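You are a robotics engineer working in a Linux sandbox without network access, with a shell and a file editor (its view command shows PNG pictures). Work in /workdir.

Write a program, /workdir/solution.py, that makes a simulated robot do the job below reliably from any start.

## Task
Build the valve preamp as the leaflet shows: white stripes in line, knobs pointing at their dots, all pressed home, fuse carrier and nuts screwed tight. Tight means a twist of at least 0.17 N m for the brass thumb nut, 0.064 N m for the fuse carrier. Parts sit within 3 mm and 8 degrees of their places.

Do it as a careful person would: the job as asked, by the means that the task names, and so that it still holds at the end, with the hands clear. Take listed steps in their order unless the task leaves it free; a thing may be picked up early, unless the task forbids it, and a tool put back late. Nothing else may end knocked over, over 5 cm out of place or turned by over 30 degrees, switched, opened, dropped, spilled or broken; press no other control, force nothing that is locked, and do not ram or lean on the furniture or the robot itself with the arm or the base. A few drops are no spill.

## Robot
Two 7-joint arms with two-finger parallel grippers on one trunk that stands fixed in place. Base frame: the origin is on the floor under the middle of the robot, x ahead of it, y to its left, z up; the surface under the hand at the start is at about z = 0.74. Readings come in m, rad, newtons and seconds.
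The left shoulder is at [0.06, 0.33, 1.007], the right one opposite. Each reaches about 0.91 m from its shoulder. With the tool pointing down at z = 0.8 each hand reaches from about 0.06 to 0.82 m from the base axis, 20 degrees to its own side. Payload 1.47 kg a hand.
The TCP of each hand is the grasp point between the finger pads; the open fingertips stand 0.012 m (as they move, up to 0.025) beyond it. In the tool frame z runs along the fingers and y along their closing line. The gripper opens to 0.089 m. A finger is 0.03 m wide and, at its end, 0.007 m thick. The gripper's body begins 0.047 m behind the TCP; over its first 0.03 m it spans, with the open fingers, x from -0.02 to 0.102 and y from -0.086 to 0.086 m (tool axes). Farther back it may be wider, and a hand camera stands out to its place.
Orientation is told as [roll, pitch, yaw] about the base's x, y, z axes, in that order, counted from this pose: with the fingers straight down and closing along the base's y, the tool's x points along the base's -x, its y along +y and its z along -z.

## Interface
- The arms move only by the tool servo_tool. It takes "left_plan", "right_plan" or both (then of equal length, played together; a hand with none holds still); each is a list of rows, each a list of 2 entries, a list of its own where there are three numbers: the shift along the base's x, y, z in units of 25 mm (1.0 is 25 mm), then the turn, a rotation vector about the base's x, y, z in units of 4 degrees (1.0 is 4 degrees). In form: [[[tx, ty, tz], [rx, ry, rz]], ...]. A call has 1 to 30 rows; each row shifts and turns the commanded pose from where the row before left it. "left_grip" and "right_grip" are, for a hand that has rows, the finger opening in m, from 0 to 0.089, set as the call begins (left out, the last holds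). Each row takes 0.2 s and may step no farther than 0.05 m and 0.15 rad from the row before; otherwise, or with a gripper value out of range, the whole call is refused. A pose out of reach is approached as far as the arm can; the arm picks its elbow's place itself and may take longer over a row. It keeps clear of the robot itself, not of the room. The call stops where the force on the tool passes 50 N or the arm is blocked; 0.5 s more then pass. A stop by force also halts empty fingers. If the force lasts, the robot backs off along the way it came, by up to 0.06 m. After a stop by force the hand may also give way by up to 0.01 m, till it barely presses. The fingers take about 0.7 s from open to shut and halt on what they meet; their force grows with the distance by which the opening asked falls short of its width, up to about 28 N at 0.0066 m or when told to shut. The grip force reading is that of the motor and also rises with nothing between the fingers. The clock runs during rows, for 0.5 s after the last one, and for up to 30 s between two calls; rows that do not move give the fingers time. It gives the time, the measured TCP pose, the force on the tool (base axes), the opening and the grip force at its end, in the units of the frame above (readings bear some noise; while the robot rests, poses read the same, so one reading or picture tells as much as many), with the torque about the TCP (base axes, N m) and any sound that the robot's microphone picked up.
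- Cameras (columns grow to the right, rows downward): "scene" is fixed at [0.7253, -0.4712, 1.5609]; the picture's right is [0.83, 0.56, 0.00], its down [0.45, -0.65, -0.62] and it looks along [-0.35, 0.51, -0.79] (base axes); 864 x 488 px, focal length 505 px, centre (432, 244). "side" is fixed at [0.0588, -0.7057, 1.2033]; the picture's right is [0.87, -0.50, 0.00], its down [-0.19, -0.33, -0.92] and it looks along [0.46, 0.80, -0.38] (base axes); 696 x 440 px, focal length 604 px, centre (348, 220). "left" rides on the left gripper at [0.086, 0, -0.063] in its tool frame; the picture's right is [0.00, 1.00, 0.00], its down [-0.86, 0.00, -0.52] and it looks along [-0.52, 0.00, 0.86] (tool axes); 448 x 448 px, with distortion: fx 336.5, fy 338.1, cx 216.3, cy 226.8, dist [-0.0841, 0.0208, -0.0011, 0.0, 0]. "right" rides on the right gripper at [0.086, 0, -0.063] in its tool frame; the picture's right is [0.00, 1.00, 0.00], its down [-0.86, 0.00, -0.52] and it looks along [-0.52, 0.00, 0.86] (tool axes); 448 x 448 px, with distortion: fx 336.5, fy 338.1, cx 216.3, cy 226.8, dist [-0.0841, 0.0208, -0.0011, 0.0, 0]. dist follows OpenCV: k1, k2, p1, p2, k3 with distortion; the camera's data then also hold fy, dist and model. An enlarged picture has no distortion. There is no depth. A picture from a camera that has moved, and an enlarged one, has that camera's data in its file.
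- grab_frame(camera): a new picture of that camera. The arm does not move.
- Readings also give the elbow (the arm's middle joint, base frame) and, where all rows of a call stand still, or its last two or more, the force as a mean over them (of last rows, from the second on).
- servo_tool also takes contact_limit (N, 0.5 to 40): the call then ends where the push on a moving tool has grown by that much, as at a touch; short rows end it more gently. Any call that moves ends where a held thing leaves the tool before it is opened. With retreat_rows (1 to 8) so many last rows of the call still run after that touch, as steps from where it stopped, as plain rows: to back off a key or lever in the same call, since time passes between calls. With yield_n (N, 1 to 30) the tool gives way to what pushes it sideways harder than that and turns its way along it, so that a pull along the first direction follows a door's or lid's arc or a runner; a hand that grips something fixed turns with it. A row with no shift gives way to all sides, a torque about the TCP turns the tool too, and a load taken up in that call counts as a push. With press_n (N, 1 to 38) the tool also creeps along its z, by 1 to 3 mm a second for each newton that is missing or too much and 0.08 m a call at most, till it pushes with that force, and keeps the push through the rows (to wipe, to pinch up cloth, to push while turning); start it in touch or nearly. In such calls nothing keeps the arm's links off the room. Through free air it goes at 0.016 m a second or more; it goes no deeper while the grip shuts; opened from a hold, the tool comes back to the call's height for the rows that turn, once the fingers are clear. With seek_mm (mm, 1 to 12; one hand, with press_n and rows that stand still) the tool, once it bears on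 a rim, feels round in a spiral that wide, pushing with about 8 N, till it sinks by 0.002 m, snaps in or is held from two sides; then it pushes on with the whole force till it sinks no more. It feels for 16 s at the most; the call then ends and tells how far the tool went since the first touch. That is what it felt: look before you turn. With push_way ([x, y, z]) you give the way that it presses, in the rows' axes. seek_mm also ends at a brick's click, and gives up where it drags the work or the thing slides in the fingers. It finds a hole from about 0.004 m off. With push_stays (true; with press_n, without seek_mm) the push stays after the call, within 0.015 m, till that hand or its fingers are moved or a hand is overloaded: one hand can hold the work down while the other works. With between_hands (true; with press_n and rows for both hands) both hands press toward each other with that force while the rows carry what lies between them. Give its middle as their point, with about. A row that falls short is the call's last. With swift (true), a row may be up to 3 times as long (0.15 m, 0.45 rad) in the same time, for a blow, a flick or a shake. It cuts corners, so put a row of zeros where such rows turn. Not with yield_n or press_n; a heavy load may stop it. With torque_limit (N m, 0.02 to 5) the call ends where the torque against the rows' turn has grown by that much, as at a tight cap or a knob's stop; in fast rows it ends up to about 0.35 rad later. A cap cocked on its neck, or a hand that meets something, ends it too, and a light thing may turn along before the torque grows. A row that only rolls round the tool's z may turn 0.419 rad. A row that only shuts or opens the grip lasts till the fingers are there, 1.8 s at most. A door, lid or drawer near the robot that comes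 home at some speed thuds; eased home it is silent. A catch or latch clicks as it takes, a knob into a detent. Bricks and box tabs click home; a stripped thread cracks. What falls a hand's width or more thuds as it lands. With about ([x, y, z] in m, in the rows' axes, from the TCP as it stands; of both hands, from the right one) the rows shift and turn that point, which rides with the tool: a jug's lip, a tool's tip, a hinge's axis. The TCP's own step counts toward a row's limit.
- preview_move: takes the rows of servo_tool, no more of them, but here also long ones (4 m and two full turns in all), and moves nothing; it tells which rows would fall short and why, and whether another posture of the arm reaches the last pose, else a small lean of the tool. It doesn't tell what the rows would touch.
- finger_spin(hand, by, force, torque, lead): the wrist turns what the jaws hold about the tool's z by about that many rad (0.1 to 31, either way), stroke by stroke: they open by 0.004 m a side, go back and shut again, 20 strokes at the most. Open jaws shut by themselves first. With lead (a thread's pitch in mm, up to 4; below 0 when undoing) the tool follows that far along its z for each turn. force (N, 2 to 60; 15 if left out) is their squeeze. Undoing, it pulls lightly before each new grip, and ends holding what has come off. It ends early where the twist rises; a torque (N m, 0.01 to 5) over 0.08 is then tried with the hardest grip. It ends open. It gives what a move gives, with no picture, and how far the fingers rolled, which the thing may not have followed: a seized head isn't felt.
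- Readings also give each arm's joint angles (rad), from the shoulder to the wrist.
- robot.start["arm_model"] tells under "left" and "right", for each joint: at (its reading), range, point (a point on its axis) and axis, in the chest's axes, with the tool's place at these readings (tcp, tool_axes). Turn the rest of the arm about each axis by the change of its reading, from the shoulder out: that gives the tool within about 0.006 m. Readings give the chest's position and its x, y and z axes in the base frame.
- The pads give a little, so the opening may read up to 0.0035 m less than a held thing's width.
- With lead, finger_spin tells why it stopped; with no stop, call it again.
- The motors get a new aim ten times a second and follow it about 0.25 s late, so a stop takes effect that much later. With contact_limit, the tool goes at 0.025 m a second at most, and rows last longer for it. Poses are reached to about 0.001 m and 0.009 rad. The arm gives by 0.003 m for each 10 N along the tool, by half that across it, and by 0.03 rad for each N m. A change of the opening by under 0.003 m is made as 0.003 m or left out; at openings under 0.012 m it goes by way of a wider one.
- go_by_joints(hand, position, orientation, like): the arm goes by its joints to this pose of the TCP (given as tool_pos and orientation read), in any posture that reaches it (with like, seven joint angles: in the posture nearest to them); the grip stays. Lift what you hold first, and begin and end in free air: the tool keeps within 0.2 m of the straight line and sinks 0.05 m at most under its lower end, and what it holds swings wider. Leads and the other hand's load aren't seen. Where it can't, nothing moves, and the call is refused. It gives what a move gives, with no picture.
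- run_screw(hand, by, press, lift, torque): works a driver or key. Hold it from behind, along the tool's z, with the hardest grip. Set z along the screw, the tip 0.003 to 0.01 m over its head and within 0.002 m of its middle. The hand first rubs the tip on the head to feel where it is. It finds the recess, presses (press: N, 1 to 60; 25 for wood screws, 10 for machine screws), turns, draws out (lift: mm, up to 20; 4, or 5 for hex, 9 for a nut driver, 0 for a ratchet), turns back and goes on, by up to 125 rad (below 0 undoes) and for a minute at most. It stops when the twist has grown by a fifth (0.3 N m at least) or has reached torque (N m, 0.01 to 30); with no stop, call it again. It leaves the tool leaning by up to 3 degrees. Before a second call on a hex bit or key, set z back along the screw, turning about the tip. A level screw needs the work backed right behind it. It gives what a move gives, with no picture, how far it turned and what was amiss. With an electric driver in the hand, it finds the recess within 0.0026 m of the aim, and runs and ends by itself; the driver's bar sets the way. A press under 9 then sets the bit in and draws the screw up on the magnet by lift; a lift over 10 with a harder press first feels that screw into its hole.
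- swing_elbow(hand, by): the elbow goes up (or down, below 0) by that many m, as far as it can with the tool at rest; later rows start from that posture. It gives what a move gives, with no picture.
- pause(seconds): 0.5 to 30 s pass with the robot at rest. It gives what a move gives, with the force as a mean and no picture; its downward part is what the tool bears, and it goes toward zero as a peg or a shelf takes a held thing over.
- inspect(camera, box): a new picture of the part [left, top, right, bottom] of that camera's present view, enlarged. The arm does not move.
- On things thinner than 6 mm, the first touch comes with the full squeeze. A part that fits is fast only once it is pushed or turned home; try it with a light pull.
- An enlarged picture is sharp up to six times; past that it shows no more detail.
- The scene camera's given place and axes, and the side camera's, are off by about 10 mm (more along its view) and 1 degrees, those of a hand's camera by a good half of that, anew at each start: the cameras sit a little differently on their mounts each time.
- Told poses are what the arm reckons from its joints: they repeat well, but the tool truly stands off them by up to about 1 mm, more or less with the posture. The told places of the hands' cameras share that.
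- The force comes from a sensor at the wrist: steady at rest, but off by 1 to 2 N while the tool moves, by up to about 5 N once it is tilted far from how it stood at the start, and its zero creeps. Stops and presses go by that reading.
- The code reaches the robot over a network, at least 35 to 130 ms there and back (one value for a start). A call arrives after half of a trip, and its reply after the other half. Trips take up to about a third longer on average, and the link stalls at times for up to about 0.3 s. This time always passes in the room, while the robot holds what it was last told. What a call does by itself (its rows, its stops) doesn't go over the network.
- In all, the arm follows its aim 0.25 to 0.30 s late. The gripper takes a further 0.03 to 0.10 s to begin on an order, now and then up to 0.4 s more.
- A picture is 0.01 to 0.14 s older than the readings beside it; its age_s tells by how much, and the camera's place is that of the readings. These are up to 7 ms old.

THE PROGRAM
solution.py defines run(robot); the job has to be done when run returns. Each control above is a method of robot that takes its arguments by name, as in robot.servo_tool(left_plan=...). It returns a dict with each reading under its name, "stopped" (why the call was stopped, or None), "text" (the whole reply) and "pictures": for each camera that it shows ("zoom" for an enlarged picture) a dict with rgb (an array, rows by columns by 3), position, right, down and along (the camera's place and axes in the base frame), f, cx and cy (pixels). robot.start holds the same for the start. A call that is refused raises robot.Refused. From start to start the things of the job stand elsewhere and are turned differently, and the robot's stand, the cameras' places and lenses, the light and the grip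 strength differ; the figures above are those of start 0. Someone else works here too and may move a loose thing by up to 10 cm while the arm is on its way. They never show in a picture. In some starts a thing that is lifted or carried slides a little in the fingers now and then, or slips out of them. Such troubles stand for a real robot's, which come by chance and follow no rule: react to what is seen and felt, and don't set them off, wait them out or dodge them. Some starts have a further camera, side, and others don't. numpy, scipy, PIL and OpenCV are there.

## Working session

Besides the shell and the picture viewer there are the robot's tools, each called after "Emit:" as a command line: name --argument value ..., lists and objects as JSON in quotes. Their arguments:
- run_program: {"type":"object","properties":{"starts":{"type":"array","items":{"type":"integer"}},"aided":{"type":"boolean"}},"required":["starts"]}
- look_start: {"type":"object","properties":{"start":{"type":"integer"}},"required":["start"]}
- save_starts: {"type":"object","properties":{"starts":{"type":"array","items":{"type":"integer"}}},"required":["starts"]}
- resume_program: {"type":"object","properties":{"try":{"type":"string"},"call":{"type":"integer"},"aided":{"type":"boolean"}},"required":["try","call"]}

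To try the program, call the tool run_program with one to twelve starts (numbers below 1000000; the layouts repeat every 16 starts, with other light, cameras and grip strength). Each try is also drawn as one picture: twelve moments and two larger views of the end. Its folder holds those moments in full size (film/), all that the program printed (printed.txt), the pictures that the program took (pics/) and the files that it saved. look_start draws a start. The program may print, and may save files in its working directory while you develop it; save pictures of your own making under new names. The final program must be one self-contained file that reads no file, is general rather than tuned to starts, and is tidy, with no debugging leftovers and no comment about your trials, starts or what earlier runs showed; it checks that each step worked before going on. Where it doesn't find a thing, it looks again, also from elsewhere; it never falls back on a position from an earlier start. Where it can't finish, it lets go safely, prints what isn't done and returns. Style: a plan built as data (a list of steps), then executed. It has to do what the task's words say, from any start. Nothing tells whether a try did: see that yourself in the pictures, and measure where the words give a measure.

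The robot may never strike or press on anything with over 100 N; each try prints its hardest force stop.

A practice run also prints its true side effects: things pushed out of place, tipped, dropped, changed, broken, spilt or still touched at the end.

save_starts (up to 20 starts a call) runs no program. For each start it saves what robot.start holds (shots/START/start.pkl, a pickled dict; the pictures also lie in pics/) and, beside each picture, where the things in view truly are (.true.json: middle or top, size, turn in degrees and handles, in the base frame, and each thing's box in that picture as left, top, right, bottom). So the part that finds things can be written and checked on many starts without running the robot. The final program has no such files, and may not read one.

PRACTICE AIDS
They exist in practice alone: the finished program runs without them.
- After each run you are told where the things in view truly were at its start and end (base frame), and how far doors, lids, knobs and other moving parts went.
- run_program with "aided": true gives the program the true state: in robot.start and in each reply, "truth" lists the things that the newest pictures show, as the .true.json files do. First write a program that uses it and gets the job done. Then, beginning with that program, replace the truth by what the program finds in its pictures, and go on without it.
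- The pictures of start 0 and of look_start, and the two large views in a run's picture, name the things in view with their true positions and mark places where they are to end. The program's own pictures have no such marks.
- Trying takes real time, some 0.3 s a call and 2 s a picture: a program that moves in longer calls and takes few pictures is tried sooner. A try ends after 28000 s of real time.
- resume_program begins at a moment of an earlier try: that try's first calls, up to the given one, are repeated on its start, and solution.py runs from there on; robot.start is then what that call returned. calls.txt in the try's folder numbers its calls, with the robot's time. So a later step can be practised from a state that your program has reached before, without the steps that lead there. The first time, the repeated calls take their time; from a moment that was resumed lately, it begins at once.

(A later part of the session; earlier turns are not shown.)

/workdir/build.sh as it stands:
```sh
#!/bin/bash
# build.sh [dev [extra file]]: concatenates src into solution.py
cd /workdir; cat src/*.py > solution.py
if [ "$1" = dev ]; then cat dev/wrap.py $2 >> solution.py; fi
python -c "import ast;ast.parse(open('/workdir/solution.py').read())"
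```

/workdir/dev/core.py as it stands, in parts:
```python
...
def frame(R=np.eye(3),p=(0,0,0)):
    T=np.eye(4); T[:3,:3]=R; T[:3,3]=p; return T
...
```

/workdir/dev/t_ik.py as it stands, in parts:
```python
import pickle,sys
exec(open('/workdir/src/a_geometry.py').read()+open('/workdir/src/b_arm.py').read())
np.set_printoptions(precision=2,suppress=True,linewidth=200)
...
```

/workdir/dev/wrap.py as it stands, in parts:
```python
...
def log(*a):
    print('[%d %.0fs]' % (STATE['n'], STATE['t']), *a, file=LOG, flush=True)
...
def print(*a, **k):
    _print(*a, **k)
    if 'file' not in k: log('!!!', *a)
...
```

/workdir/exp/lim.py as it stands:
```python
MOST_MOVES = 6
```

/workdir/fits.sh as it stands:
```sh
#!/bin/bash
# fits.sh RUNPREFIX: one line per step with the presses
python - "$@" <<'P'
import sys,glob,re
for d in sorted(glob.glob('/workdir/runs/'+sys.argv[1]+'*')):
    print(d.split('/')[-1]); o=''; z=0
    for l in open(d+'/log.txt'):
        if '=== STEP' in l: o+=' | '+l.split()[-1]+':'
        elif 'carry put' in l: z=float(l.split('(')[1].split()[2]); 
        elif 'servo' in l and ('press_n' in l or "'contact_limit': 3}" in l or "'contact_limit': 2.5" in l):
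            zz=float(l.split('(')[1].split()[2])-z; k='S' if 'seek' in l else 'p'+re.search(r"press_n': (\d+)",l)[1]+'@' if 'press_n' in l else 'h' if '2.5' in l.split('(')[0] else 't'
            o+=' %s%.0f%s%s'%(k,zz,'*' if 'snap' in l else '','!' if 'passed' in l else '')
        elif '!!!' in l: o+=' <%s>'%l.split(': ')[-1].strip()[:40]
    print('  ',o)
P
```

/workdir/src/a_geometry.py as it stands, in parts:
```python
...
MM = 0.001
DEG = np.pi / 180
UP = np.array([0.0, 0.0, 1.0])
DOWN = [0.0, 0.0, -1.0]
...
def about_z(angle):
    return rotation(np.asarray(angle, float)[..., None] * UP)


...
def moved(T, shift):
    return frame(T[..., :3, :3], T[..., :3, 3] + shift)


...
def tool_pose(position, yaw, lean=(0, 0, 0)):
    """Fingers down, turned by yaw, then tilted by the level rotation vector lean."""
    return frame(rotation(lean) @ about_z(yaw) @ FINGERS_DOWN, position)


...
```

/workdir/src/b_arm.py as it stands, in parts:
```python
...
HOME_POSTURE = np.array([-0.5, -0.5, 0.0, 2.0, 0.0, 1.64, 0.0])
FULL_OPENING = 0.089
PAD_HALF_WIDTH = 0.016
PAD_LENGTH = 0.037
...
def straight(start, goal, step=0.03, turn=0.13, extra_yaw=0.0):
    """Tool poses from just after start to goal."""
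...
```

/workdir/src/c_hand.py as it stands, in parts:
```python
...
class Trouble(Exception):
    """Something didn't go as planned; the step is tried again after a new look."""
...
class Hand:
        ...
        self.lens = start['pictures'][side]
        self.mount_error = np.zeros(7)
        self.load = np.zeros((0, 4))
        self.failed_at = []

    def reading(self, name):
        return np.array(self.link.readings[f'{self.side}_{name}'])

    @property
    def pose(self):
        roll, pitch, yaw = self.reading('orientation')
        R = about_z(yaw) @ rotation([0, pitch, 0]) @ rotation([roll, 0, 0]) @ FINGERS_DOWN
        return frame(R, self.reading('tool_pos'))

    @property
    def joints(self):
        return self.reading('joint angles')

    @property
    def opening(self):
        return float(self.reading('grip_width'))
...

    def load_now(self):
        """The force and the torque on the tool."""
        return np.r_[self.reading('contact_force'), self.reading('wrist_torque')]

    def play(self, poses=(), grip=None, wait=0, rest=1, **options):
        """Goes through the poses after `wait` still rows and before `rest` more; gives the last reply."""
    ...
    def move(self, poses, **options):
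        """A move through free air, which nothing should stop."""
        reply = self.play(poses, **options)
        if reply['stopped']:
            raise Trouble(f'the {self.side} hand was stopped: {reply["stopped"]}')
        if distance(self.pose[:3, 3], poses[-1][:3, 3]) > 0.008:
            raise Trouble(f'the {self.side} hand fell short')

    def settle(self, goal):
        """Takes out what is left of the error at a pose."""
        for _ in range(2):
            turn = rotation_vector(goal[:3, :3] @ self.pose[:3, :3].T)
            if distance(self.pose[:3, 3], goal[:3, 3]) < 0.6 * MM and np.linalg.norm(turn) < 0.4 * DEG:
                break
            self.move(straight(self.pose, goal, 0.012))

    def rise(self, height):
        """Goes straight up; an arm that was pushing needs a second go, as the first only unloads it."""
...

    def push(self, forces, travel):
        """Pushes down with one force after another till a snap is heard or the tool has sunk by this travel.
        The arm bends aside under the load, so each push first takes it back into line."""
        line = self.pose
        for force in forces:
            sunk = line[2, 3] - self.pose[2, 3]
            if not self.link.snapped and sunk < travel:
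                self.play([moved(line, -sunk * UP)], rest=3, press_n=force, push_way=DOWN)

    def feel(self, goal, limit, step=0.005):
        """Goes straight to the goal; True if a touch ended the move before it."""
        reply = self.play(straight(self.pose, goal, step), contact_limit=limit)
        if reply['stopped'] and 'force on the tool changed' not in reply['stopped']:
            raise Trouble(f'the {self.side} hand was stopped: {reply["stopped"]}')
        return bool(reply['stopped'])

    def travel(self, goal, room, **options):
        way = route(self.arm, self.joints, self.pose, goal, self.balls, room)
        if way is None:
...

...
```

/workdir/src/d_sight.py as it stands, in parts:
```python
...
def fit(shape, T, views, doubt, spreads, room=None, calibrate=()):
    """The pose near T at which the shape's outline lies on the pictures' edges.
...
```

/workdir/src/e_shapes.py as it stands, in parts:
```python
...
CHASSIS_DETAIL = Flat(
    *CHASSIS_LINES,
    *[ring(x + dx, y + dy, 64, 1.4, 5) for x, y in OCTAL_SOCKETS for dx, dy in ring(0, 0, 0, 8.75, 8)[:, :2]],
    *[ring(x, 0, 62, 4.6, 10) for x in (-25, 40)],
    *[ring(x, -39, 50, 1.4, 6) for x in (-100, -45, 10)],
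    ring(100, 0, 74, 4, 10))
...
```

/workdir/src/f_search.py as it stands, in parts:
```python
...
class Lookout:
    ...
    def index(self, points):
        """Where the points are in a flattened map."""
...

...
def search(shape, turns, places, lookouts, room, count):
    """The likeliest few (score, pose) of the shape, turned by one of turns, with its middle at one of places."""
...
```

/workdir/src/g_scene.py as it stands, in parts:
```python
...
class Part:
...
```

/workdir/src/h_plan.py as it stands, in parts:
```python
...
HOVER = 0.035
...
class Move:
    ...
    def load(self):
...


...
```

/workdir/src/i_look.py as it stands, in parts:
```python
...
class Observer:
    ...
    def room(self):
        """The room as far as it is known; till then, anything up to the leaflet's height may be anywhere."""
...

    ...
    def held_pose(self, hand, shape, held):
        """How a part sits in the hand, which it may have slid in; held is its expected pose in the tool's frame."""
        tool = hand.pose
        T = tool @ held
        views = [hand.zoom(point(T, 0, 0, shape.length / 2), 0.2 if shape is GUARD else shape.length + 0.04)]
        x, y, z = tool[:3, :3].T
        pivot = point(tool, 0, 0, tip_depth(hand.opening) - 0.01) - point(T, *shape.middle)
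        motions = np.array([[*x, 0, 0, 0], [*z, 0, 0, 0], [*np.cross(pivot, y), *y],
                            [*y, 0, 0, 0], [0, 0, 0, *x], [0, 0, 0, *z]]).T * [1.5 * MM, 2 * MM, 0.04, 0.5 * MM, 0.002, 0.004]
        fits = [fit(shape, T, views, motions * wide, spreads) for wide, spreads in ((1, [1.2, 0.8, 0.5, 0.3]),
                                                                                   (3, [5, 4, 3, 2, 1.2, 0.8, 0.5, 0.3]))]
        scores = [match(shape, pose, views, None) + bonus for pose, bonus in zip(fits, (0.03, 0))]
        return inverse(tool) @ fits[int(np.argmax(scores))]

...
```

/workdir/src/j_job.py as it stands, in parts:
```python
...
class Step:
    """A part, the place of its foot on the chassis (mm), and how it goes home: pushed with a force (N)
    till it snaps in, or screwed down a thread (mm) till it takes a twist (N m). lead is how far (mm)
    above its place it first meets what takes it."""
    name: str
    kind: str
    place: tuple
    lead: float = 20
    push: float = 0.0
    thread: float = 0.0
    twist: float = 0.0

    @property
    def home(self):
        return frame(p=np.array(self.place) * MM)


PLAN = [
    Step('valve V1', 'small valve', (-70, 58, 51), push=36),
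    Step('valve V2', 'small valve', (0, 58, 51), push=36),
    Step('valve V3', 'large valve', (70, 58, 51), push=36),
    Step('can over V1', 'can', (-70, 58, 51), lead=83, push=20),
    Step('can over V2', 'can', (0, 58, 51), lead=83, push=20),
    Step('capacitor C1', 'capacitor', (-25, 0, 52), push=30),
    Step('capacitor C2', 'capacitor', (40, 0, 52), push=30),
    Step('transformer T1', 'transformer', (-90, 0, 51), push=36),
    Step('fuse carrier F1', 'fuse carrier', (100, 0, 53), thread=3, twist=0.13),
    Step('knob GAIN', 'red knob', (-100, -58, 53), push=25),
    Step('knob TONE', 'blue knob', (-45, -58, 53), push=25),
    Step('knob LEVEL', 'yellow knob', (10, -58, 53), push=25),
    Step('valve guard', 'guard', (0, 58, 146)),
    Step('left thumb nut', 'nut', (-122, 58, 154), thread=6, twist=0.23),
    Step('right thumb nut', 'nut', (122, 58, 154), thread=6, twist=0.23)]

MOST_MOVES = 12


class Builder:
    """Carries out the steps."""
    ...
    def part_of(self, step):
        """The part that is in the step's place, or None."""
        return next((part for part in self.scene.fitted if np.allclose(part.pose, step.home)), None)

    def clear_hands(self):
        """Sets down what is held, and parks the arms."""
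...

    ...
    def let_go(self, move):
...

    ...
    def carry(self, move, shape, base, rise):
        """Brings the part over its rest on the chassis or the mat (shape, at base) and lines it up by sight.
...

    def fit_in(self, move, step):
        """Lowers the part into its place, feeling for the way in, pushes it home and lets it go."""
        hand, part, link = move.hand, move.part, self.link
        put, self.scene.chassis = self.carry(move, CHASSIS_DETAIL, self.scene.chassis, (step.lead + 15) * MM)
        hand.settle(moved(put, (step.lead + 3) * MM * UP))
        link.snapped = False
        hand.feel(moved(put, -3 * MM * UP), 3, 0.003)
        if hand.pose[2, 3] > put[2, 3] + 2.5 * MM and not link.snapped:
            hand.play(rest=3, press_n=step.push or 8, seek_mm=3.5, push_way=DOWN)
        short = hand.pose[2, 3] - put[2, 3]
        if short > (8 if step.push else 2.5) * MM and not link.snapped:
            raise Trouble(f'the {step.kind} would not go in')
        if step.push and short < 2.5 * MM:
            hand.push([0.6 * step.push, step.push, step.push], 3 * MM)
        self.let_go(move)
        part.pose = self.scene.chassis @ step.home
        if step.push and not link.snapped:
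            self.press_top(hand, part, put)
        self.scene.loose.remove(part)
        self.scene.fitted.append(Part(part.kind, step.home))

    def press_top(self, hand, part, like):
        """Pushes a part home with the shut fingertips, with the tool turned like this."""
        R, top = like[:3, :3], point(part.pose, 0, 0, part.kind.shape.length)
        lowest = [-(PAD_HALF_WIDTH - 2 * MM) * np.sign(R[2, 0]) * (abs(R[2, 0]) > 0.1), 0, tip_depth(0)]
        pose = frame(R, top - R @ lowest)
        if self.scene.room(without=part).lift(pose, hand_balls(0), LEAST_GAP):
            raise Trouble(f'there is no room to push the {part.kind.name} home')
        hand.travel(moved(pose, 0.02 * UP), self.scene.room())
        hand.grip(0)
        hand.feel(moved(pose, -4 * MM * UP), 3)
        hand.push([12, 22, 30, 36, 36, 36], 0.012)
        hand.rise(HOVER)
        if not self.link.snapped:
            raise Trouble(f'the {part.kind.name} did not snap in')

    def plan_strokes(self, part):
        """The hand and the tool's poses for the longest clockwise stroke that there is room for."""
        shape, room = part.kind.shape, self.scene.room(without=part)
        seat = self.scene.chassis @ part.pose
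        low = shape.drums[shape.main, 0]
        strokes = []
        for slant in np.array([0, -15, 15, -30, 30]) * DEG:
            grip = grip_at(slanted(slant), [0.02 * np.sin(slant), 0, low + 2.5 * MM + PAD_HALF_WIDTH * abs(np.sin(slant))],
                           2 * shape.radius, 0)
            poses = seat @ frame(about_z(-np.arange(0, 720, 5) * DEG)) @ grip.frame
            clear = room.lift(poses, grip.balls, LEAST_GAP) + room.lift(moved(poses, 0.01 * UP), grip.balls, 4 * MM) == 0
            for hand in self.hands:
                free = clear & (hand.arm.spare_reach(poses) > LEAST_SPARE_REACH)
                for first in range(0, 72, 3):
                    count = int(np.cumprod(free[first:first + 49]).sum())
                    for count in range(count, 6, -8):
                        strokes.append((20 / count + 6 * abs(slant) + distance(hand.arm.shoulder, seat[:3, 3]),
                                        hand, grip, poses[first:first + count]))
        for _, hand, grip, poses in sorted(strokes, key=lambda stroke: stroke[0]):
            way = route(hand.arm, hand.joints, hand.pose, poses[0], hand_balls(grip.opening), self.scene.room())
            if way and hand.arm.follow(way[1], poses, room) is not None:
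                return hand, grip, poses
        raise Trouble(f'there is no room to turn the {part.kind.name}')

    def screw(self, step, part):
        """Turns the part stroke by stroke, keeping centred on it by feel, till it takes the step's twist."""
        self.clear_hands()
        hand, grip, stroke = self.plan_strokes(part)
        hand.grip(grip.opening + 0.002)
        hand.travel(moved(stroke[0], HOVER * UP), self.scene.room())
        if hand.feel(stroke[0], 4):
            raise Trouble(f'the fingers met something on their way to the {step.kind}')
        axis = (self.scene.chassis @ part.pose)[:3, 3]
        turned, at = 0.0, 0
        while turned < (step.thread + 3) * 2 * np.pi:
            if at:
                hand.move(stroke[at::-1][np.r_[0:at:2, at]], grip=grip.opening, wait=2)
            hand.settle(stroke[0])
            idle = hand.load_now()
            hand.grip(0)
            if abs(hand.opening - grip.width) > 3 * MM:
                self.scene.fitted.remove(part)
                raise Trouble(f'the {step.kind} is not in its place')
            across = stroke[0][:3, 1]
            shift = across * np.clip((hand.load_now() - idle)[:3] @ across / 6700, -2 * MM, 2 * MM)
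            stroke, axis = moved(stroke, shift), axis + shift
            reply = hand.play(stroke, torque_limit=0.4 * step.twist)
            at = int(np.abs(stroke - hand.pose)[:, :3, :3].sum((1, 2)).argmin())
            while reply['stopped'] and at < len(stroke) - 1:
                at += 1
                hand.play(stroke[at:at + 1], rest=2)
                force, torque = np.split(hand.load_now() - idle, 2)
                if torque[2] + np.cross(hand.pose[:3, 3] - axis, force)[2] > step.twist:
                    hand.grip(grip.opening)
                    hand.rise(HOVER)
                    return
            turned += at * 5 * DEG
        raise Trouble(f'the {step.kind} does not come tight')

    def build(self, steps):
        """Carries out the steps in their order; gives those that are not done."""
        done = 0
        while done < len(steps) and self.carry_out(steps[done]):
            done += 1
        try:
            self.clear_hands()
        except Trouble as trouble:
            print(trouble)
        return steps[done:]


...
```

```bash
cd /workdir; cat runs/032_start4/log.txt | sed -e 's/the force on the tool changed.*as/TOUCH/' -e "s/'//g" -e 's/servo //' | grep -E "contact_limit|seek|#|yield_n: 1.5|l 3  " | cut -c1-200 | head -60
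```

```text
[120 289s]     l 3  (456.8 -65.1 893.9 y-74.4 l-0.2,-0.2) F [ 0.2  0.6 -0.6] Mz 0.000 w 26.9 
[123 293s]     l 15 {contact_limit: 5} (456.4 -65.1 880.9 y-74.4 l0.0,0.3) F [ 0.5  0.3 -2.3] Mz 0.010 w 26.9 TOUCH
[124 310s]     l 3 {press_n: 10, seek_mm: 3.5} (457.1 -63.2 875.8 y-74.1 l-1.7,0.4) F [ 0.3 -3.9  6.3] Mz -0.010 w 26.9  the left tool went since the first touch: [0.0003, 0.0021, -0.0026]
[125 313s]     l 29 {yield_n: 1.5, contact_limit: 24} (457.0 -64.2 870.9 y-75.2 l-0.8,0.4) F [-0.5  0.4 -0.4] Mz 0.010 w 26.9 TOUCH heard: snap
[125 313s] # 0 0 0 0 0 True 
[126 315s]     l 3  (457.0 -64.2 870.9 y-75.2 l-0.8,0.3) F [-0.4  0.1 -0.2] Mz 0.020 w 26.9 
[128 318s]     l 3  (456.6 -67.4 894.5 y-74.1 l1.3,-0.3) F [ 0.   0.5 -0.7] Mz 0.020 w 26.9 
[131 322s]     l 15 {contact_limit: 5} (456.3 -67.1 879.5 y-74.1 l1.7,0.1) F [ 0.2  0.2 -1.9] Mz 0.010 w 26.9 TOUCH
[132 340s]     l 3 {press_n: 10, seek_mm: 3.5} (455.5 -63.8 875.1 y-74.7 l0.2,-0.8) F [ 3.2 -3.4  5.9] Mz -0.010 w 26.9  the left tool went since the first touch: [-0.0011, 0.0032, -0.0024]
[133 344s]     l 29 {yield_n: 1.5, contact_limit: 24} (455.9 -64.9 870.1 y-74.8 l1.1,0.2) F [ 0.7  0.  -1.1] Mz -0.010 w 26.9 TOUCH heard: snap
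[133 344s] # 0 0 1.5 0 0 True 
[134 345s]     l 3  (455.9 -64.9 870.1 y-74.8 l1.1,0.2) F [ 0.3  0.2 -0.2] Mz -0.010 w 26.9 
[136 349s]     l 3  (457.9 -65.1 893.9 y-74.3 l-0.4,1.3) F [-0.1  0.4 -0.9] Mz 0.010 w 26.9 
[139 353s]     l 15 {contact_limit: 5} (457.8 -65.3 883.3 y-74.3 l-0.1,1.8) F [ 0.   0.2 -0.1] Mz 0.000 w 26.9 TOUCH
[140 358s]     l 3 {press_n: 10, seek_mm: 3.5} (458.4 -62.9 876.1 y-74.5 l-0.8,2.3) F [ 0.6 -0.7 -0.7] Mz -0.010 w 26.9 it sank and bears again, or is held from two sides the left tool went since the 
[141 361s]     l 29 {yield_n: 1.5, contact_limit: 24} (457.5 -63.6 870.2 y-74.5 l-0.6,2.0) F [-0.3 -0.1 -0.1] Mz 0.000 w 26.9 TOUCH heard: snap
[141 361s] # 0 0 0 1.5 0 True 
[142 362s]     l 3  (457.5 -63.6 870.2 y-74.5 l-0.6,2.0) F [-0.4 -0.2 -0.3] Mz 0.010 w 26.9 
[144 366s]     l 3  (454.3 -64.7 894.5 y-74.4 l0.2,-1.6) F [ 0.   0.4 -0.9] Mz -0.010 w 26.9 
[146 369s]     l 15 {contact_limit: 5} (454.2 -64.6 881.9 y-74.4 l0.1,-1.5) F [-0.1  0.1 -0.3] Mz -0.010 w 26.9 TOUCH
[147 372s]     l 3 {press_n: 10, seek_mm: 3.5} (454.3 -65.2 875.6 y-74.4 l0.4,-1.5) F [-0.1  0.4  0.4] Mz 0.000 w 26.9 it sank and bears again, or is held from two sides the left tool went since the f
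[148 376s]     l 29 {yield_n: 1.5, contact_limit: 24} (453.9 -65.2 870.2 y-74.2 l0.6,-1.6) F [ 0.1  0.6 -0.2] Mz 0.010 w 26.9 TOUCH heard: snap
[148 376s] # 0 0 0 -1.5 0 True 
[149 377s]     l 3  (454.0 -65.3 870.2 y-74.2 l0.6,-1.6) F [ 0.6  0.7 -0.3] Mz 0.010 w 26.9 
[151 381s]     l 3  (458.0 -65.2 893.3 y-70.4 l0.5,0.1) F [ 0.   0.3 -0.9] Mz 0.000 w 26.9 
[154 385s]     l 15 {contact_limit: 5} (458.2 -65.8 883.0 y-70.4 l1.0,0.1) F [0.3 0.1 0.1] Mz -0.010 w 26.9 TOUCH
[155 390s]     l 3 {press_n: 10, seek_mm: 3.5} (455.3 -65.0 875.6 y-70.4 l0.6,-0.4) F [ 0.3 -0.2  0.4] Mz 0.010 w 26.9 it sank and bears again, or is held from two sides the left tool went since the f
[156 392s]     l 29 {yield_n: 1.5, contact_limit: 24} (455.8 -64.8 869.6 y-70.3 l0.6,-0.1) F [0.1 0.5 0.4] Mz 0.010 w 26.9 TOUCH heard: snap
[156 392s] # 1.5 0 0.7 0 4 True 
[157 394s]     l 3  (455.8 -64.8 869.6 y-70.3 l0.7,-0.1) F [ 0.   0.8 -0.3] Mz 0.010 w 26.9 
[159 397s]     l 3  (457.2 -65.2 893.9 y-78.3 l0.6,0.4) F [-0.1  0.1 -0.6] Mz 0.000 w 26.9 
[162 401s]     l 15 {contact_limit: 5} (457.0 -65.2 881.4 y-78.3 l1.0,0.8) F [-0.2  0.2 -0.2] Mz 0.000 w 26.9 TOUCH
[163 406s]     l 3 {press_n: 10, seek_mm: 3.5} (456.8 -65.1 875.3 y-78.3 l0.8,0.8) F [-0.2 -0.4  0. ] Mz 0.000 w 26.9 it sank and bears again, or is held from two sides the left tool went since the fi
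[164 410s]     l 29 {yield_n: 1.5, contact_limit: 24} (455.9 -64.9 869.4 y-78.2 l0.9,0.3) F [-0.4  0.2  0.3] Mz -0.010 w 26.9 TOUCH heard: snap
[164 410s] # 0 1.5 0.7 0.7 -4 True 
[165 411s]     l 3  (455.9 -64.9 869.5 y-78.2 l0.9,0.4) F [-0.3  0.7  0.1] Mz 0.010 w 26.9 
[167 415s]     l 3  (455.4 -65.4 894.0 y-74.2 l-0.1,0.6) F [ 0.2  0.2 -0.7] Mz -0.010 w 26.9 
[168 417s]     l 15 {contact_limit: 5} (455.7 -64.8 878.3 y-74.2 l-0.0,0.5) F [ 0.5  0.6 -1.8] Mz -0.010 w 26.9 TOUCH
[169 435s]     l 3 {press_n: 10, seek_mm: 3.5} (454.3 -62.7 873.8 y-75.8 l0.4,-0.5) F [4.8 5.1 5.9] Mz 0.010 w 26.9  the left tool went since the first touch: [-0.0018, 0.0024, -0.0023]
[170 438s]     l 29 {yield_n: 1.5, contact_limit: 24} (455.0 -64.6 869.0 y-75.3 l-0.3,0.1) F [ 0.3  1.2 -0.1] Mz 0.020 w 26.9 TOUCH heard: snap
[170 438s] # -1.5 0 0 0.7 0 True 
[171 439s]     l 3  (455.0 -64.6 869.0 y-75.3 l-0.3,0.1) F [0.2 0.8 0.1] Mz 0.010 w 26.9 
[173 443s]     l 3  (456.2 -65.0 894.2 y-74.2 l1.8,-2.0) F [ 0.   0.3 -0.4] Mz 0.000 w 26.9 
[174 445s]     l 15 {contact_limit: 5} (456.3 -65.5 882.0 y-74.1 l1.9,-1.8) F [0.  0.5 0. ] Mz -0.010 w 26.9 TOUCH
[175 452s]     l 3 {press_n: 10, seek_mm: 3.5} (451.2 -67.6 874.7 y-74.0 l2.4,-3.3) F [0.7 0.4 0.2] Mz 0.010 w 26.9 it sank and bears again, or is held from two sides the left tool went since the firs
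[176 455s]     l 29 {yield_n: 1.5, contact_limit: 24} (451.5 -68.4 872.9 y-74.1 l3.1,-3.6) F [-0.2  0.8  0.8] Mz -0.020 w 26.9 TOUCH
[176 455s] # 2 2 2 -2 0 False 
[177 456s]     l 3  (451.5 -68.4 872.9 y-74.1 l3.2,-3.4) F [-0.1  1.2  0.4] Mz 0.000 w 26.9 
```

```bash
cd /workdir; cat > exp/x1.py <<'E'
def experiment(b):
    h = b.hands[0]
    top = tool_pose((.4562, -.0650, .894), -74.3 * DEG)
    h.settle(top)
    h.feel(moved(h.pose, -0.04 * UP), 7, 0.003)
    for way in (1, -1, 0):
        h.play(straight(h.pose, moved(h.pose, -0.018 * UP), .002), rest=0, yield_n=1.5, contact_limit=24)
        if way: h.play([moved(h.pose, way * 0.01 * UP)], contact_limit=0.5)
        else: h.play(rest=5, yield_n=1)
        h.play(rest=2)
        if abs(h.reading('contact_force')[2]) > 3: h.feel(moved(h.pose, -0.01 * UP), 1)
E
cd dev; python resume.py 022_start4 119 exp/x1.py
```

```text
scene of call 93 fitted 0 -> 022_start4
```

Emit:
resume_program --try "022_start4" --call 119 --aided true

```text
start 4: the program ran to its end; ended at 307 s after 12 calls; force stops 0; side effects: preamp valve is still touched; picture: runs/033_start4/film.png
truly, at the start (base frame, m): preamp chassis middle [0.513, 0.005, 0.834], turned 91.0 degrees; black valve guard middle [0.506, -0.392, 0.766], turned 0.0 degrees; small valve middle [0.47, 0.188, 0.791], turned -90.0 degrees; small valve middle [0.61, 0.187, 0.791], turned -90.0 degrees; large valve middle [0.54, 0.188, 0.799], turned -90.0 degrees; red input transformer middle [0.37, 0.011, 0.769], turned -135.0 degrees; blue capacitor middle [0.467, -0.252, 0.793], turned -90.0 degrees; screening can middle [0.658, 0.283, 0.771], turned -150.0 degrees; brass thumb nut middle [0.367, 0.287, 0.76], turned 30.0 degrees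; blue capacitor middle [0.537, -0.252, 0.793], turned -90.0 degrees; screening can middle [0.404, 0.341, 0.771], turned -93.0 degrees; brass thumb nut middle [0.5, 0.322, 0.76], turned 35.0 degrees; fuse carrier middle [0.417, -0.176, 0.761], turned 55.0 degrees; red pointer knob middle [0.496, -0.345, 0.761], turned -2.0 degrees; blue pointer knob middle [0.555, -0.322, 0.761], turned 132.0 degrees; yellow pointer knob middle [0.35, -0.335, 0.761], turned 131.0 degrees
truly, at the end (base frame, m): preamp chassis middle [0.513, 0.005, 0.834], turned 91.0 degrees; black valve guard middle [0.506, -0.392, 0.766], turned 0.0 degrees; small valve middle [0.456, -0.066, 0.84], turned 90.0 degrees; small valve middle [0.61, 0.187, 0.791], turned -90.0 degrees; large valve middle [0.54, 0.188, 0.799], turned -90.0 degrees; red input transformer middle [0.37, 0.01, 0.769], turned -135.0 degrees; blue capacitor middle [0.467, -0.252, 0.793], turned -90.0 degrees; screening can middle [0.658, 0.283, 0.771], turned -150.0 degrees; brass thumb nut middle [0.367, 0.287, 0.76], turned 30.0 degrees; blue capacitor middle [0.537, -0.252, 0.793], turned -90.0 degrees; screening can middle [0.404, 0.341, 0.771], turned -93.0 degrees; brass thumb nut middle [0.5, 0.322, 0.76], turned 35.0 degrees; fuse carrier middle [0.417, -0.176, 0.761], turned 55.0 degrees; red pointer knob middle [0.496, -0.345, 0.761], turned -2.0 degrees; blue pointer knob middle [0.555, -0.322, 0.761], turned 132.0 degrees; yellow pointer knob middle [0.35, -0.335, 0.761], turned 131.0 degrees
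```

```bash
cd /workdir; cat runs/033_start4/log.txt | sed -e 's/the force on the tool changed.*as/TOUCH/' -e "s/'//g" -e 's/servo //' | cut -c1-200 | head -60
```

```text
[120 288s]     l 2  (456.3 -65.5 893.9 y-74.7 l-0.1,-0.0) F [-0.1  0.5 -0.9] Mz 0.000 w 26.9 
[121 290s]     l 2  (456.9 -64.6 893.7 y-74.2 l-0.1,-0.0) F [ 0.2  0.3 -0.8] Mz 0.000 w 26.9 
[122 292s]     l 15 {contact_limit: 7} (456.7 -64.5 883.1 y-74.2 l-0.1,-0.0) F [ 0.2  0.8 -0.2] Mz 0.010 w 26.9 TOUCH
[123 294s]     l 10 {yield_n: 1.5, contact_limit: 24} (456.8 -65.2 875.7 y-74.1 l0.1,-0.1) F [-2.9  4.  16.1] Mz 0.020 w 26.9 
[124 295s]     l 2 {contact_limit: 0.5} (456.8 -65.0 876.0 y-74.1 l-0.1,-0.0) F [ 1.8 -1.  -0.2] Mz 0.020 w 26.9 TOUCH
[125 296s]     l 2  (456.0 -64.9 876.9 y-74.1 l0.1,-0.4) F [ 2.7 -3.2 -0.5] Mz -0.010 w 26.9 
[126 299s]     l 10 {yield_n: 1.5, contact_limit: 24} (455.2 -64.5 871.4 y-74.1 l0.4,-0.4) F [ 2.1 -2.6 17. ] Mz 0.010 w 26.9  heard: snap
[127 300s]     l 2 {contact_limit: 0.5} (455.3 -64.5 871.4 y-74.1 l0.4,-0.3) F [ 0.8 -0.5  0.2] Mz 0.010 w 26.9 TOUCH
[128 301s]     l 2  (455.3 -64.5 871.4 y-74.1 l0.4,-0.3) F [ 0.7  0.  -0.2] Mz 0.000 w 26.9 
[129 304s]     l 10 {yield_n: 1.5, contact_limit: 24} (455.6 -64.7 871.2 y-74.1 l0.3,-0.1) F [ 0.8  0.1 -0.5] Mz 0.000 w 26.9 TOUCH
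[130 306s]     l 5 {yield_n: 1} (455.6 -64.7 871.3 y-74.1 l0.3,-0.1) F [ 0.6  0.1 -0.2] Mz -0.010 w 26.9 
[131 307s]     l 2  (455.6 -64.7 871.3 y-74.1 l0.3,-0.1) F [ 0.5  0.  -0.2] Mz 0.000 w 26.9 
```

```bash
cd /workdir; python - <<'E'
import re
p='src/c_hand.py'; s=open(p).read()
a=s.index('    def push(self'); b=s.index('    def feel(')
s=s[:a]+'''    def push(self, force, travel):
        """Pushes down by this travel or with this force, giving way to the sides, and ends without load."""
        depths = np.linspace(0, travel + force * ARM_GIVE, 21)[1:, None]
        if not self.play(moved(self.pose, -depths * UP), rest=0, yield_n=1.5, contact_limit=force)['stopped']:
            self.play([moved(self.pose, 0.01 * UP)], contact_limit=0.5)

    def twist(self, turns, opening):
        """Grips, then turns by these angles about the vertical, letting what is gripped lead the tool."""
        poses = frame(about_z(turns) @ self.pose[:3, :3], self.pose[:3, 3])
        reply = self.play(poses, grip=opening, wait=4, yield_n=1.5)
        if reply['stopped']:
            raise Trouble(f'the {self.side} hand was stopped: {reply["stopped"]}')

'''+s[b:]
s=s.replace('''    def load_now(self):
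        """The force and the torque on the tool."""
        return np.r_[self.reading('contact_force'), self.reading('wrist_torque')]
''','''    @property
    def torque(self):
        """The torque on the tool about the vertical."""
        return self.reading('wrist_torque')[2]
''')
open(p,'w').write(s)
p='src/b_arm.py'; s=open(p).read()
s=s.replace("FULL_OPENING = 0.089\n","ARM_GIVE = 0.8 * MM  # for each newton of a push\nFULL_OPENING = 0.089\n")
open(p,'w').write(s)

p='src/j_job.py'; s=open(p).read()
s=s.replace("if np.allclose(part.pose, step.home)), None)","\n                     if part.kind.name == step.kind and np.allclose(part.pose, step.home)), None)").replace("self.scene.fitted \n","self.scene.fitted\n")
a=s.index('    def fit_in('); b=s.index('    def press_top(')
s=s[:a]+'''    def fit_in(self, move, step):
        """Lowers the part into its place, feeling for the way in, pushes it home and lets it go."""
        hand, part, link = move.hand, move.part, self.link
        put, self.scene.chassis = self.carry(move, CHASSIS_DETAIL, self.scene.chassis, (step.lead + 15) * MM)
        hand.settle(moved(put, (step.lead + 3) * MM * UP))
        link.snapped = False
        entered = put[2, 3] + step.stiff * MM + 2.5 * MM
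        hand.feel(moved(put, -3 * MM * UP), 7 if step.push else 3, 0.003)
        if hand.pose[2, 3] > entered and not link.snapped:
            hand.play(rest=3, press_n=10 if step.push else 8, seek_mm=3.5, push_way=DOWN)
        if hand.pose[2, 3] > entered + 0.5 * MM and not link.snapped:
            raise Trouble(f'the {step.kind} would not go in')
        hand.push(step.push or 2, max(hand.pose[2, 3] - put[2, 3], 0) + 2 * MM)
        self.let_go(move)
        part.pose = self.scene.chassis @ step.home
        if step.push and not link.snapped:
            self.press_top(hand, part, put)
        self.scene.loose.remove(part)
        self.scene.fitted.append(Part(part.kind, step.home))

'''+s[b:]
s=s.replace('''        hand.feel(moved(pose, -4 * MM * UP), 3)
        hand.push([12, 22, 30, 36, 36, 36], 0.012)
''','''        hand.feel(moved(pose, -4 * MM * UP), 3)
        for force in (26, 36):
            if not self.link.snapped:
                hand.push(force, 8 * MM)
''')
s=s.replace("count = int(np.cumprod(free[first:first + 49]).sum())","count = int(np.cumprod(free[first:first + 39]).sum())")
a=s.index('    def screw('); b=s.index('    def build(')
s=s[:a]+'''    def screw(self, step, part):
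        """Turns the part stroke by stroke, with a grip no harder than it needs, till it twice takes the step's twist."""
        self.clear_hands()
        hand, grip, stroke = self.plan_strokes(part)
        hand.grip(grip.opening + 0.002)
        hand.travel(moved(stroke[0], HOVER * UP), self.scene.room())
        try:
            if hand.feel(stroke[0], 4):
                raise Trouble(f'the fingers met something on their way to the {step.kind}')
            squeeze, twists, turned = 3 * MM, [0, 0], 0
            while min(twists[-2:]) < step.twist + TWIST_MARGIN:
                if turned > (step.thread + 3) * 2 * np.pi or sum(twist > SEATED for twist in twists) > 10:
                    raise Trouble(f'the {step.kind} does not come tight')
                way = stroke[:7] if twists[-1] > SEATED else stroke
                angle = (len(way) - 1) * 5 * DEG
                hand.twist(-np.linspace(0, angle, int(angle / (8 * DEG)) + 2)[1:], grip.width - squeeze)
                if abs(hand.opening - grip.width) > 2.5 * MM:
                    self.scene.fitted.remove(part)
                    raise Trouble(f'the {step.kind} is not in its place')
                turned, twist = turned + angle, hand.torque
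                drift = np.clip(hand.pose[:3, 3] - way[-1, :3, 3], -1.5 * MM, 1.5 * MM) * [0.6, 0.6, 0]
                if twist > SEATED:
                    hand.grip(grip.opening)
                    twist -= hand.torque
                if SEATED < twist < step.twist + TWIST_MARGIN:
                    squeeze += 2 * MM
                twists.append(twist)
                stroke, way = moved(stroke, drift), moved(way, drift)
                hand.move(np.concatenate([straight(a, b) for a, b in zip(way[:0:-1], way[-2::-1])]), grip=grip.opening, wait=3)
        finally:
            hand.grip(grip.opening)
            hand.rise(HOVER)

'''+s[b:]
s=s.replace("    push: float = 0.0\n","    stiff: float = 0.0\n    push: float = 0.0\n")
s=s.replace('''lead is how far (mm)
    above its place it first meets what takes it."""''','''It first meets what
    takes it lead mm above its place, and needs the push for the last stiff mm."""''')
s=s.replace("push=36)","stiff=5, push=25)").replace("push=30)","stiff=5, push=25)").replace("lead=83, push=20","lead=83, stiff=5, push=20")
s=s.replace("(-100, -58, 53), push=25","(-100, -58, 53), stiff=3, push=25").replace("(-45, -58, 53), push=25","(-45, -58, 53), stiff=3, push=25").replace("(10, -58, 53), push=25","(10, -58, 53), stiff=3, push=25")
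s=s.replace("twist=0.13","twist=0.064").replace("twist=0.23","twist=0.17")
s=s.replace("MOST_MOVES = 12\n","MOST_MOVES = 12\nSEATED = 0.045\nTWIST_MARGIN = 0.025\n")
open(p,'w').write(s)
E
sed -i 's/hand.move(np.concatenate(\[straight(a, b) for a, b in zip(way\[:0:-1\], way\[-2::-1\])\]), grip=grip.opening, wait=3)/hand.move(way[::-1], grip=grip.opening, wait=3)/' src/j_job.py; grep -n "way\[::-1\]" src/j_job.py; grep -n "load_now" src/*; sed -n 25,42p src/j_job.py
```

```text
290:                hand.move(way[::-1], grip=grip.opening, wait=3)
    Step('valve V1', 'small valve', (-70, 58, 51), stiff=5, push=25),
    Step('valve V2', 'small valve', (0, 58, 51), stiff=5, push=25),
    Step('valve V3', 'large valve', (70, 58, 51), stiff=5, push=25),
    Step('can over V1', 'can', (-70, 58, 51), lead=83, stiff=5, push=20),
    Step('can over V2', 'can', (0, 58, 51), lead=83, stiff=5, push=20),
    Step('capacitor C1', 'capacitor', (-25, 0, 52), stiff=5, push=25),
    Step('capacitor C2', 'capacitor', (40, 0, 52), stiff=5, push=25),
    Step('transformer T1', 'transformer', (-90, 0, 51), stiff=5, push=25),
    Step('fuse carrier F1', 'fuse carrier', (100, 0, 53), thread=3, twist=0.064),
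    Step('knob GAIN', 'red knob', (-100, -58, 53), stiff=3, push=25),
    Step('knob TONE', 'blue knob', (-45, -58, 53), stiff=3, push=25),
    Step('knob LEVEL', 'yellow knob', (10, -58, 53), stiff=3, push=25),
    Step('valve guard', 'guard', (0, 58, 146)),
    Step('left thumb nut', 'nut', (-122, 58, 154), thread=6, twist=0.17),
    Step('right thumb nut', 'nut', (122, 58, 154), thread=6, twist=0.17)]

MOST_MOVES = 12
SEATED = 0.045
```

```bash
cd /workdir; python - <<'E'
p='src/j_job.py'; s=open(p).read()
s=s.replace("        hand.push(step.push or 2, max(hand.pose[2, 3] - put[2, 3], 0) + 2 * MM)\n","        if step.push:\n            hand.push(step.push, max(hand.pose[2, 3] - put[2, 3], 0) + 2 * MM)\n")
s=s.replace("about_z(-np.arange(0, 720, 5) * DEG)","about_z(-np.arange(90) * STROKE_STEP)")
s=s.replace('''                for first in range(0, 72, 3):
                    count = int(np.cumprod(free[first:first + 39]).sum())
                    for count in range(count, 6, -8):
                        strokes.append((20 / count''','''                for first in range(45):
                    for count in range(np.cumprod(free[first:first + 25]).sum(), 4, -5):
                        strokes.append((12 / count''')
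a=s.index("                way = stroke[:7]"); b=s.index("        finally:")
s=s[:a]+'''                way = stroke[:5] if twists[-1] > SEATED else stroke
                hand.twist(-np.arange(1, len(way)) * STROKE_STEP, grip.width - squeeze)
                if abs(hand.opening - grip.width) > 2.5 * MM:
                    self.scene.fitted.remove(part)
                    raise Trouble(f'the {step.kind} is not in its place')
                drift, loaded = hand.pose[:3, 3] - way[-1, :3, 3], hand.torque
                hand.grip(grip.opening)
                twists.append(loaded - hand.torque)
                turned += (len(way) - 1) * STROKE_STEP
                if SEATED < twists[-1] < step.twist + TWIST_MARGIN:
                    squeeze += 2 * MM
                stroke = moved(stroke, np.clip(drift, -1.5 * MM, 1.5 * MM) * [0.6, 0.6, 0])
                hand.move(stroke[len(way) - 2::-1])
'''+s[b:]
s=s.replace("SEATED = 0.045\n","STROKE_STEP = 8 * DEG\nSEATED = 0.045\n")
s=s.replace("hand.move(stroke[len(way) - 2::-1])","hand.move(stroke[len(way) - 1::-1])")
open(p,'w').write(s)
p='src/i_look.py'; s=open(p).read()
s=s.replace('''.T * [1.5 * MM, 2 * MM, 0.04, 0.5 * MM, 0.002, 0.004]
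        fits = [fit(shape, T, views, motions * wide, spreads) for wide, spreads in ((1, [1.2, 0.8, 0.5, 0.3]),
                                                                                   (3, [5, 4, 3, 2, 1.2, 0.8, 0.5, 0.3]))]
''','''.T
        fits = [fit(shape, T, views, motions * doubt, spreads) for doubt, spreads in (
            ([1.5 * MM, MM, 0.04, 0.5 * MM, 0.002, 0.004], [1.2, 0.8, 0.5, 0.3]),
            ([5 * MM, 6 * MM, 0.12, 1.5 * MM, 0.006, 0.012], [5, 4, 3, 2, 1.2, 0.8, 0.5, 0.3]))]
''')
open(p,'w').write(s)
p='fits.sh'; s=open(p).read()
open(p,'w').write('''#!/bin/bash
# fits.sh RUNPREFIX: one line per run with the presses
python - "$@" <<'P'
import sys,glob,re
for d in sorted(glob.glob('/workdir/runs/'+sys.argv[1]+'*'),key=lambda d:int(d.split('start')[-1])):
    o=''; z=0; tw=[]
    def flush():
        global o,tw
        if tw: o+=' %dx[%s]'%(len(tw),' '.join(tw[-3:])); tw=[]
    for l in open(d+'/log.txt'):
        if '=== STEP' in l: flush(); o+='|'+l.split()[-1]+':'
        elif 'carry put' in l: z=float(l.split('(')[1].split()[2]); 
        elif 'servo' in l and 'yield_n' in l and '_grip' in l: tw.append(l.split('Mz ')[1][:5].replace('0.','.').strip()[:3])
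        elif 'servo' in l and ('press_n' in l or 'yield_n' in l or re.search(r"'contact_limit': (3|7|2.5)}",l)):
            zz=float(l.split('(')[1].split()[2])-z; k='S' if 'seek' in l else 'p' if 'yield' in l else 'h' if '2.5' in l.split('(')[0] else 't'
            o+=' %s%.0f%s%s'%(k,zz,'*' if 'snap' in l else '','!' if 'passed' in l else '')
        elif '!!!' in l: flush(); o+=' <%s>'%l.split('!!! ')[-1].split(': ',1)[-1].strip()[:44]
        last=l
    print(d.split('start')[-1],last.split(']')[0]+']',o)
P
''')
E
./build.sh dev exp/lim.py; sed -n 262,300p src/j_job.py
```

```text
    def screw(self, step, part):
        """Turns the part stroke by stroke, with a grip no harder than it needs, till it twice takes the step's twist."""
        self.clear_hands()
        hand, grip, stroke = self.plan_strokes(part)
        hand.grip(grip.opening + 0.002)
        hand.travel(moved(stroke[0], HOVER * UP), self.scene.room())
        try:
            if hand.feel(stroke[0], 4):
                raise Trouble(f'the fingers met something on their way to the {step.kind}')
            squeeze, twists, turned = 3 * MM, [0, 0], 0
            while min(twists[-2:]) < step.twist + TWIST_MARGIN:
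                if turned > (step.thread + 3) * 2 * np.pi or sum(twist > SEATED for twist in twists) > 10:
                    raise Trouble(f'the {step.kind} does not come tight')
                way = stroke[:5] if twists[-1] > SEATED else stroke
                hand.twist(-np.arange(1, len(way)) * STROKE_STEP, grip.width - squeeze)
                if abs(hand.opening - grip.width) > 2.5 * MM:
                    self.scene.fitted.remove(part)
                    raise Trouble(f'the {step.kind} is not in its place')
                drift, loaded = hand.pose[:3, 3] - way[-1, :3, 3], hand.torque
                hand.grip(grip.opening)
                twists.append(loaded - hand.torque)
                turned += (len(way) - 1) * STROKE_STEP
                if SEATED < twists[-1] < step.twist + TWIST_MARGIN:
                    squeeze += 2 * MM
                stroke = moved(stroke, np.clip(drift, -1.5 * MM, 1.5 * MM) * [0.6, 0.6, 0])
                hand.move(stroke[len(way) - 1::-1])
        finally:
            hand.grip(grip.opening)
            hand.rise(HOVER)

    def build(self, steps):
        """Carries out the steps in their order; gives those that are not done."""
        done = 0
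        while done < len(steps) and self.carry_out(steps[done]):
            done += 1
        try:
            self.clear_hands()
        except Trouble as trouble:
```

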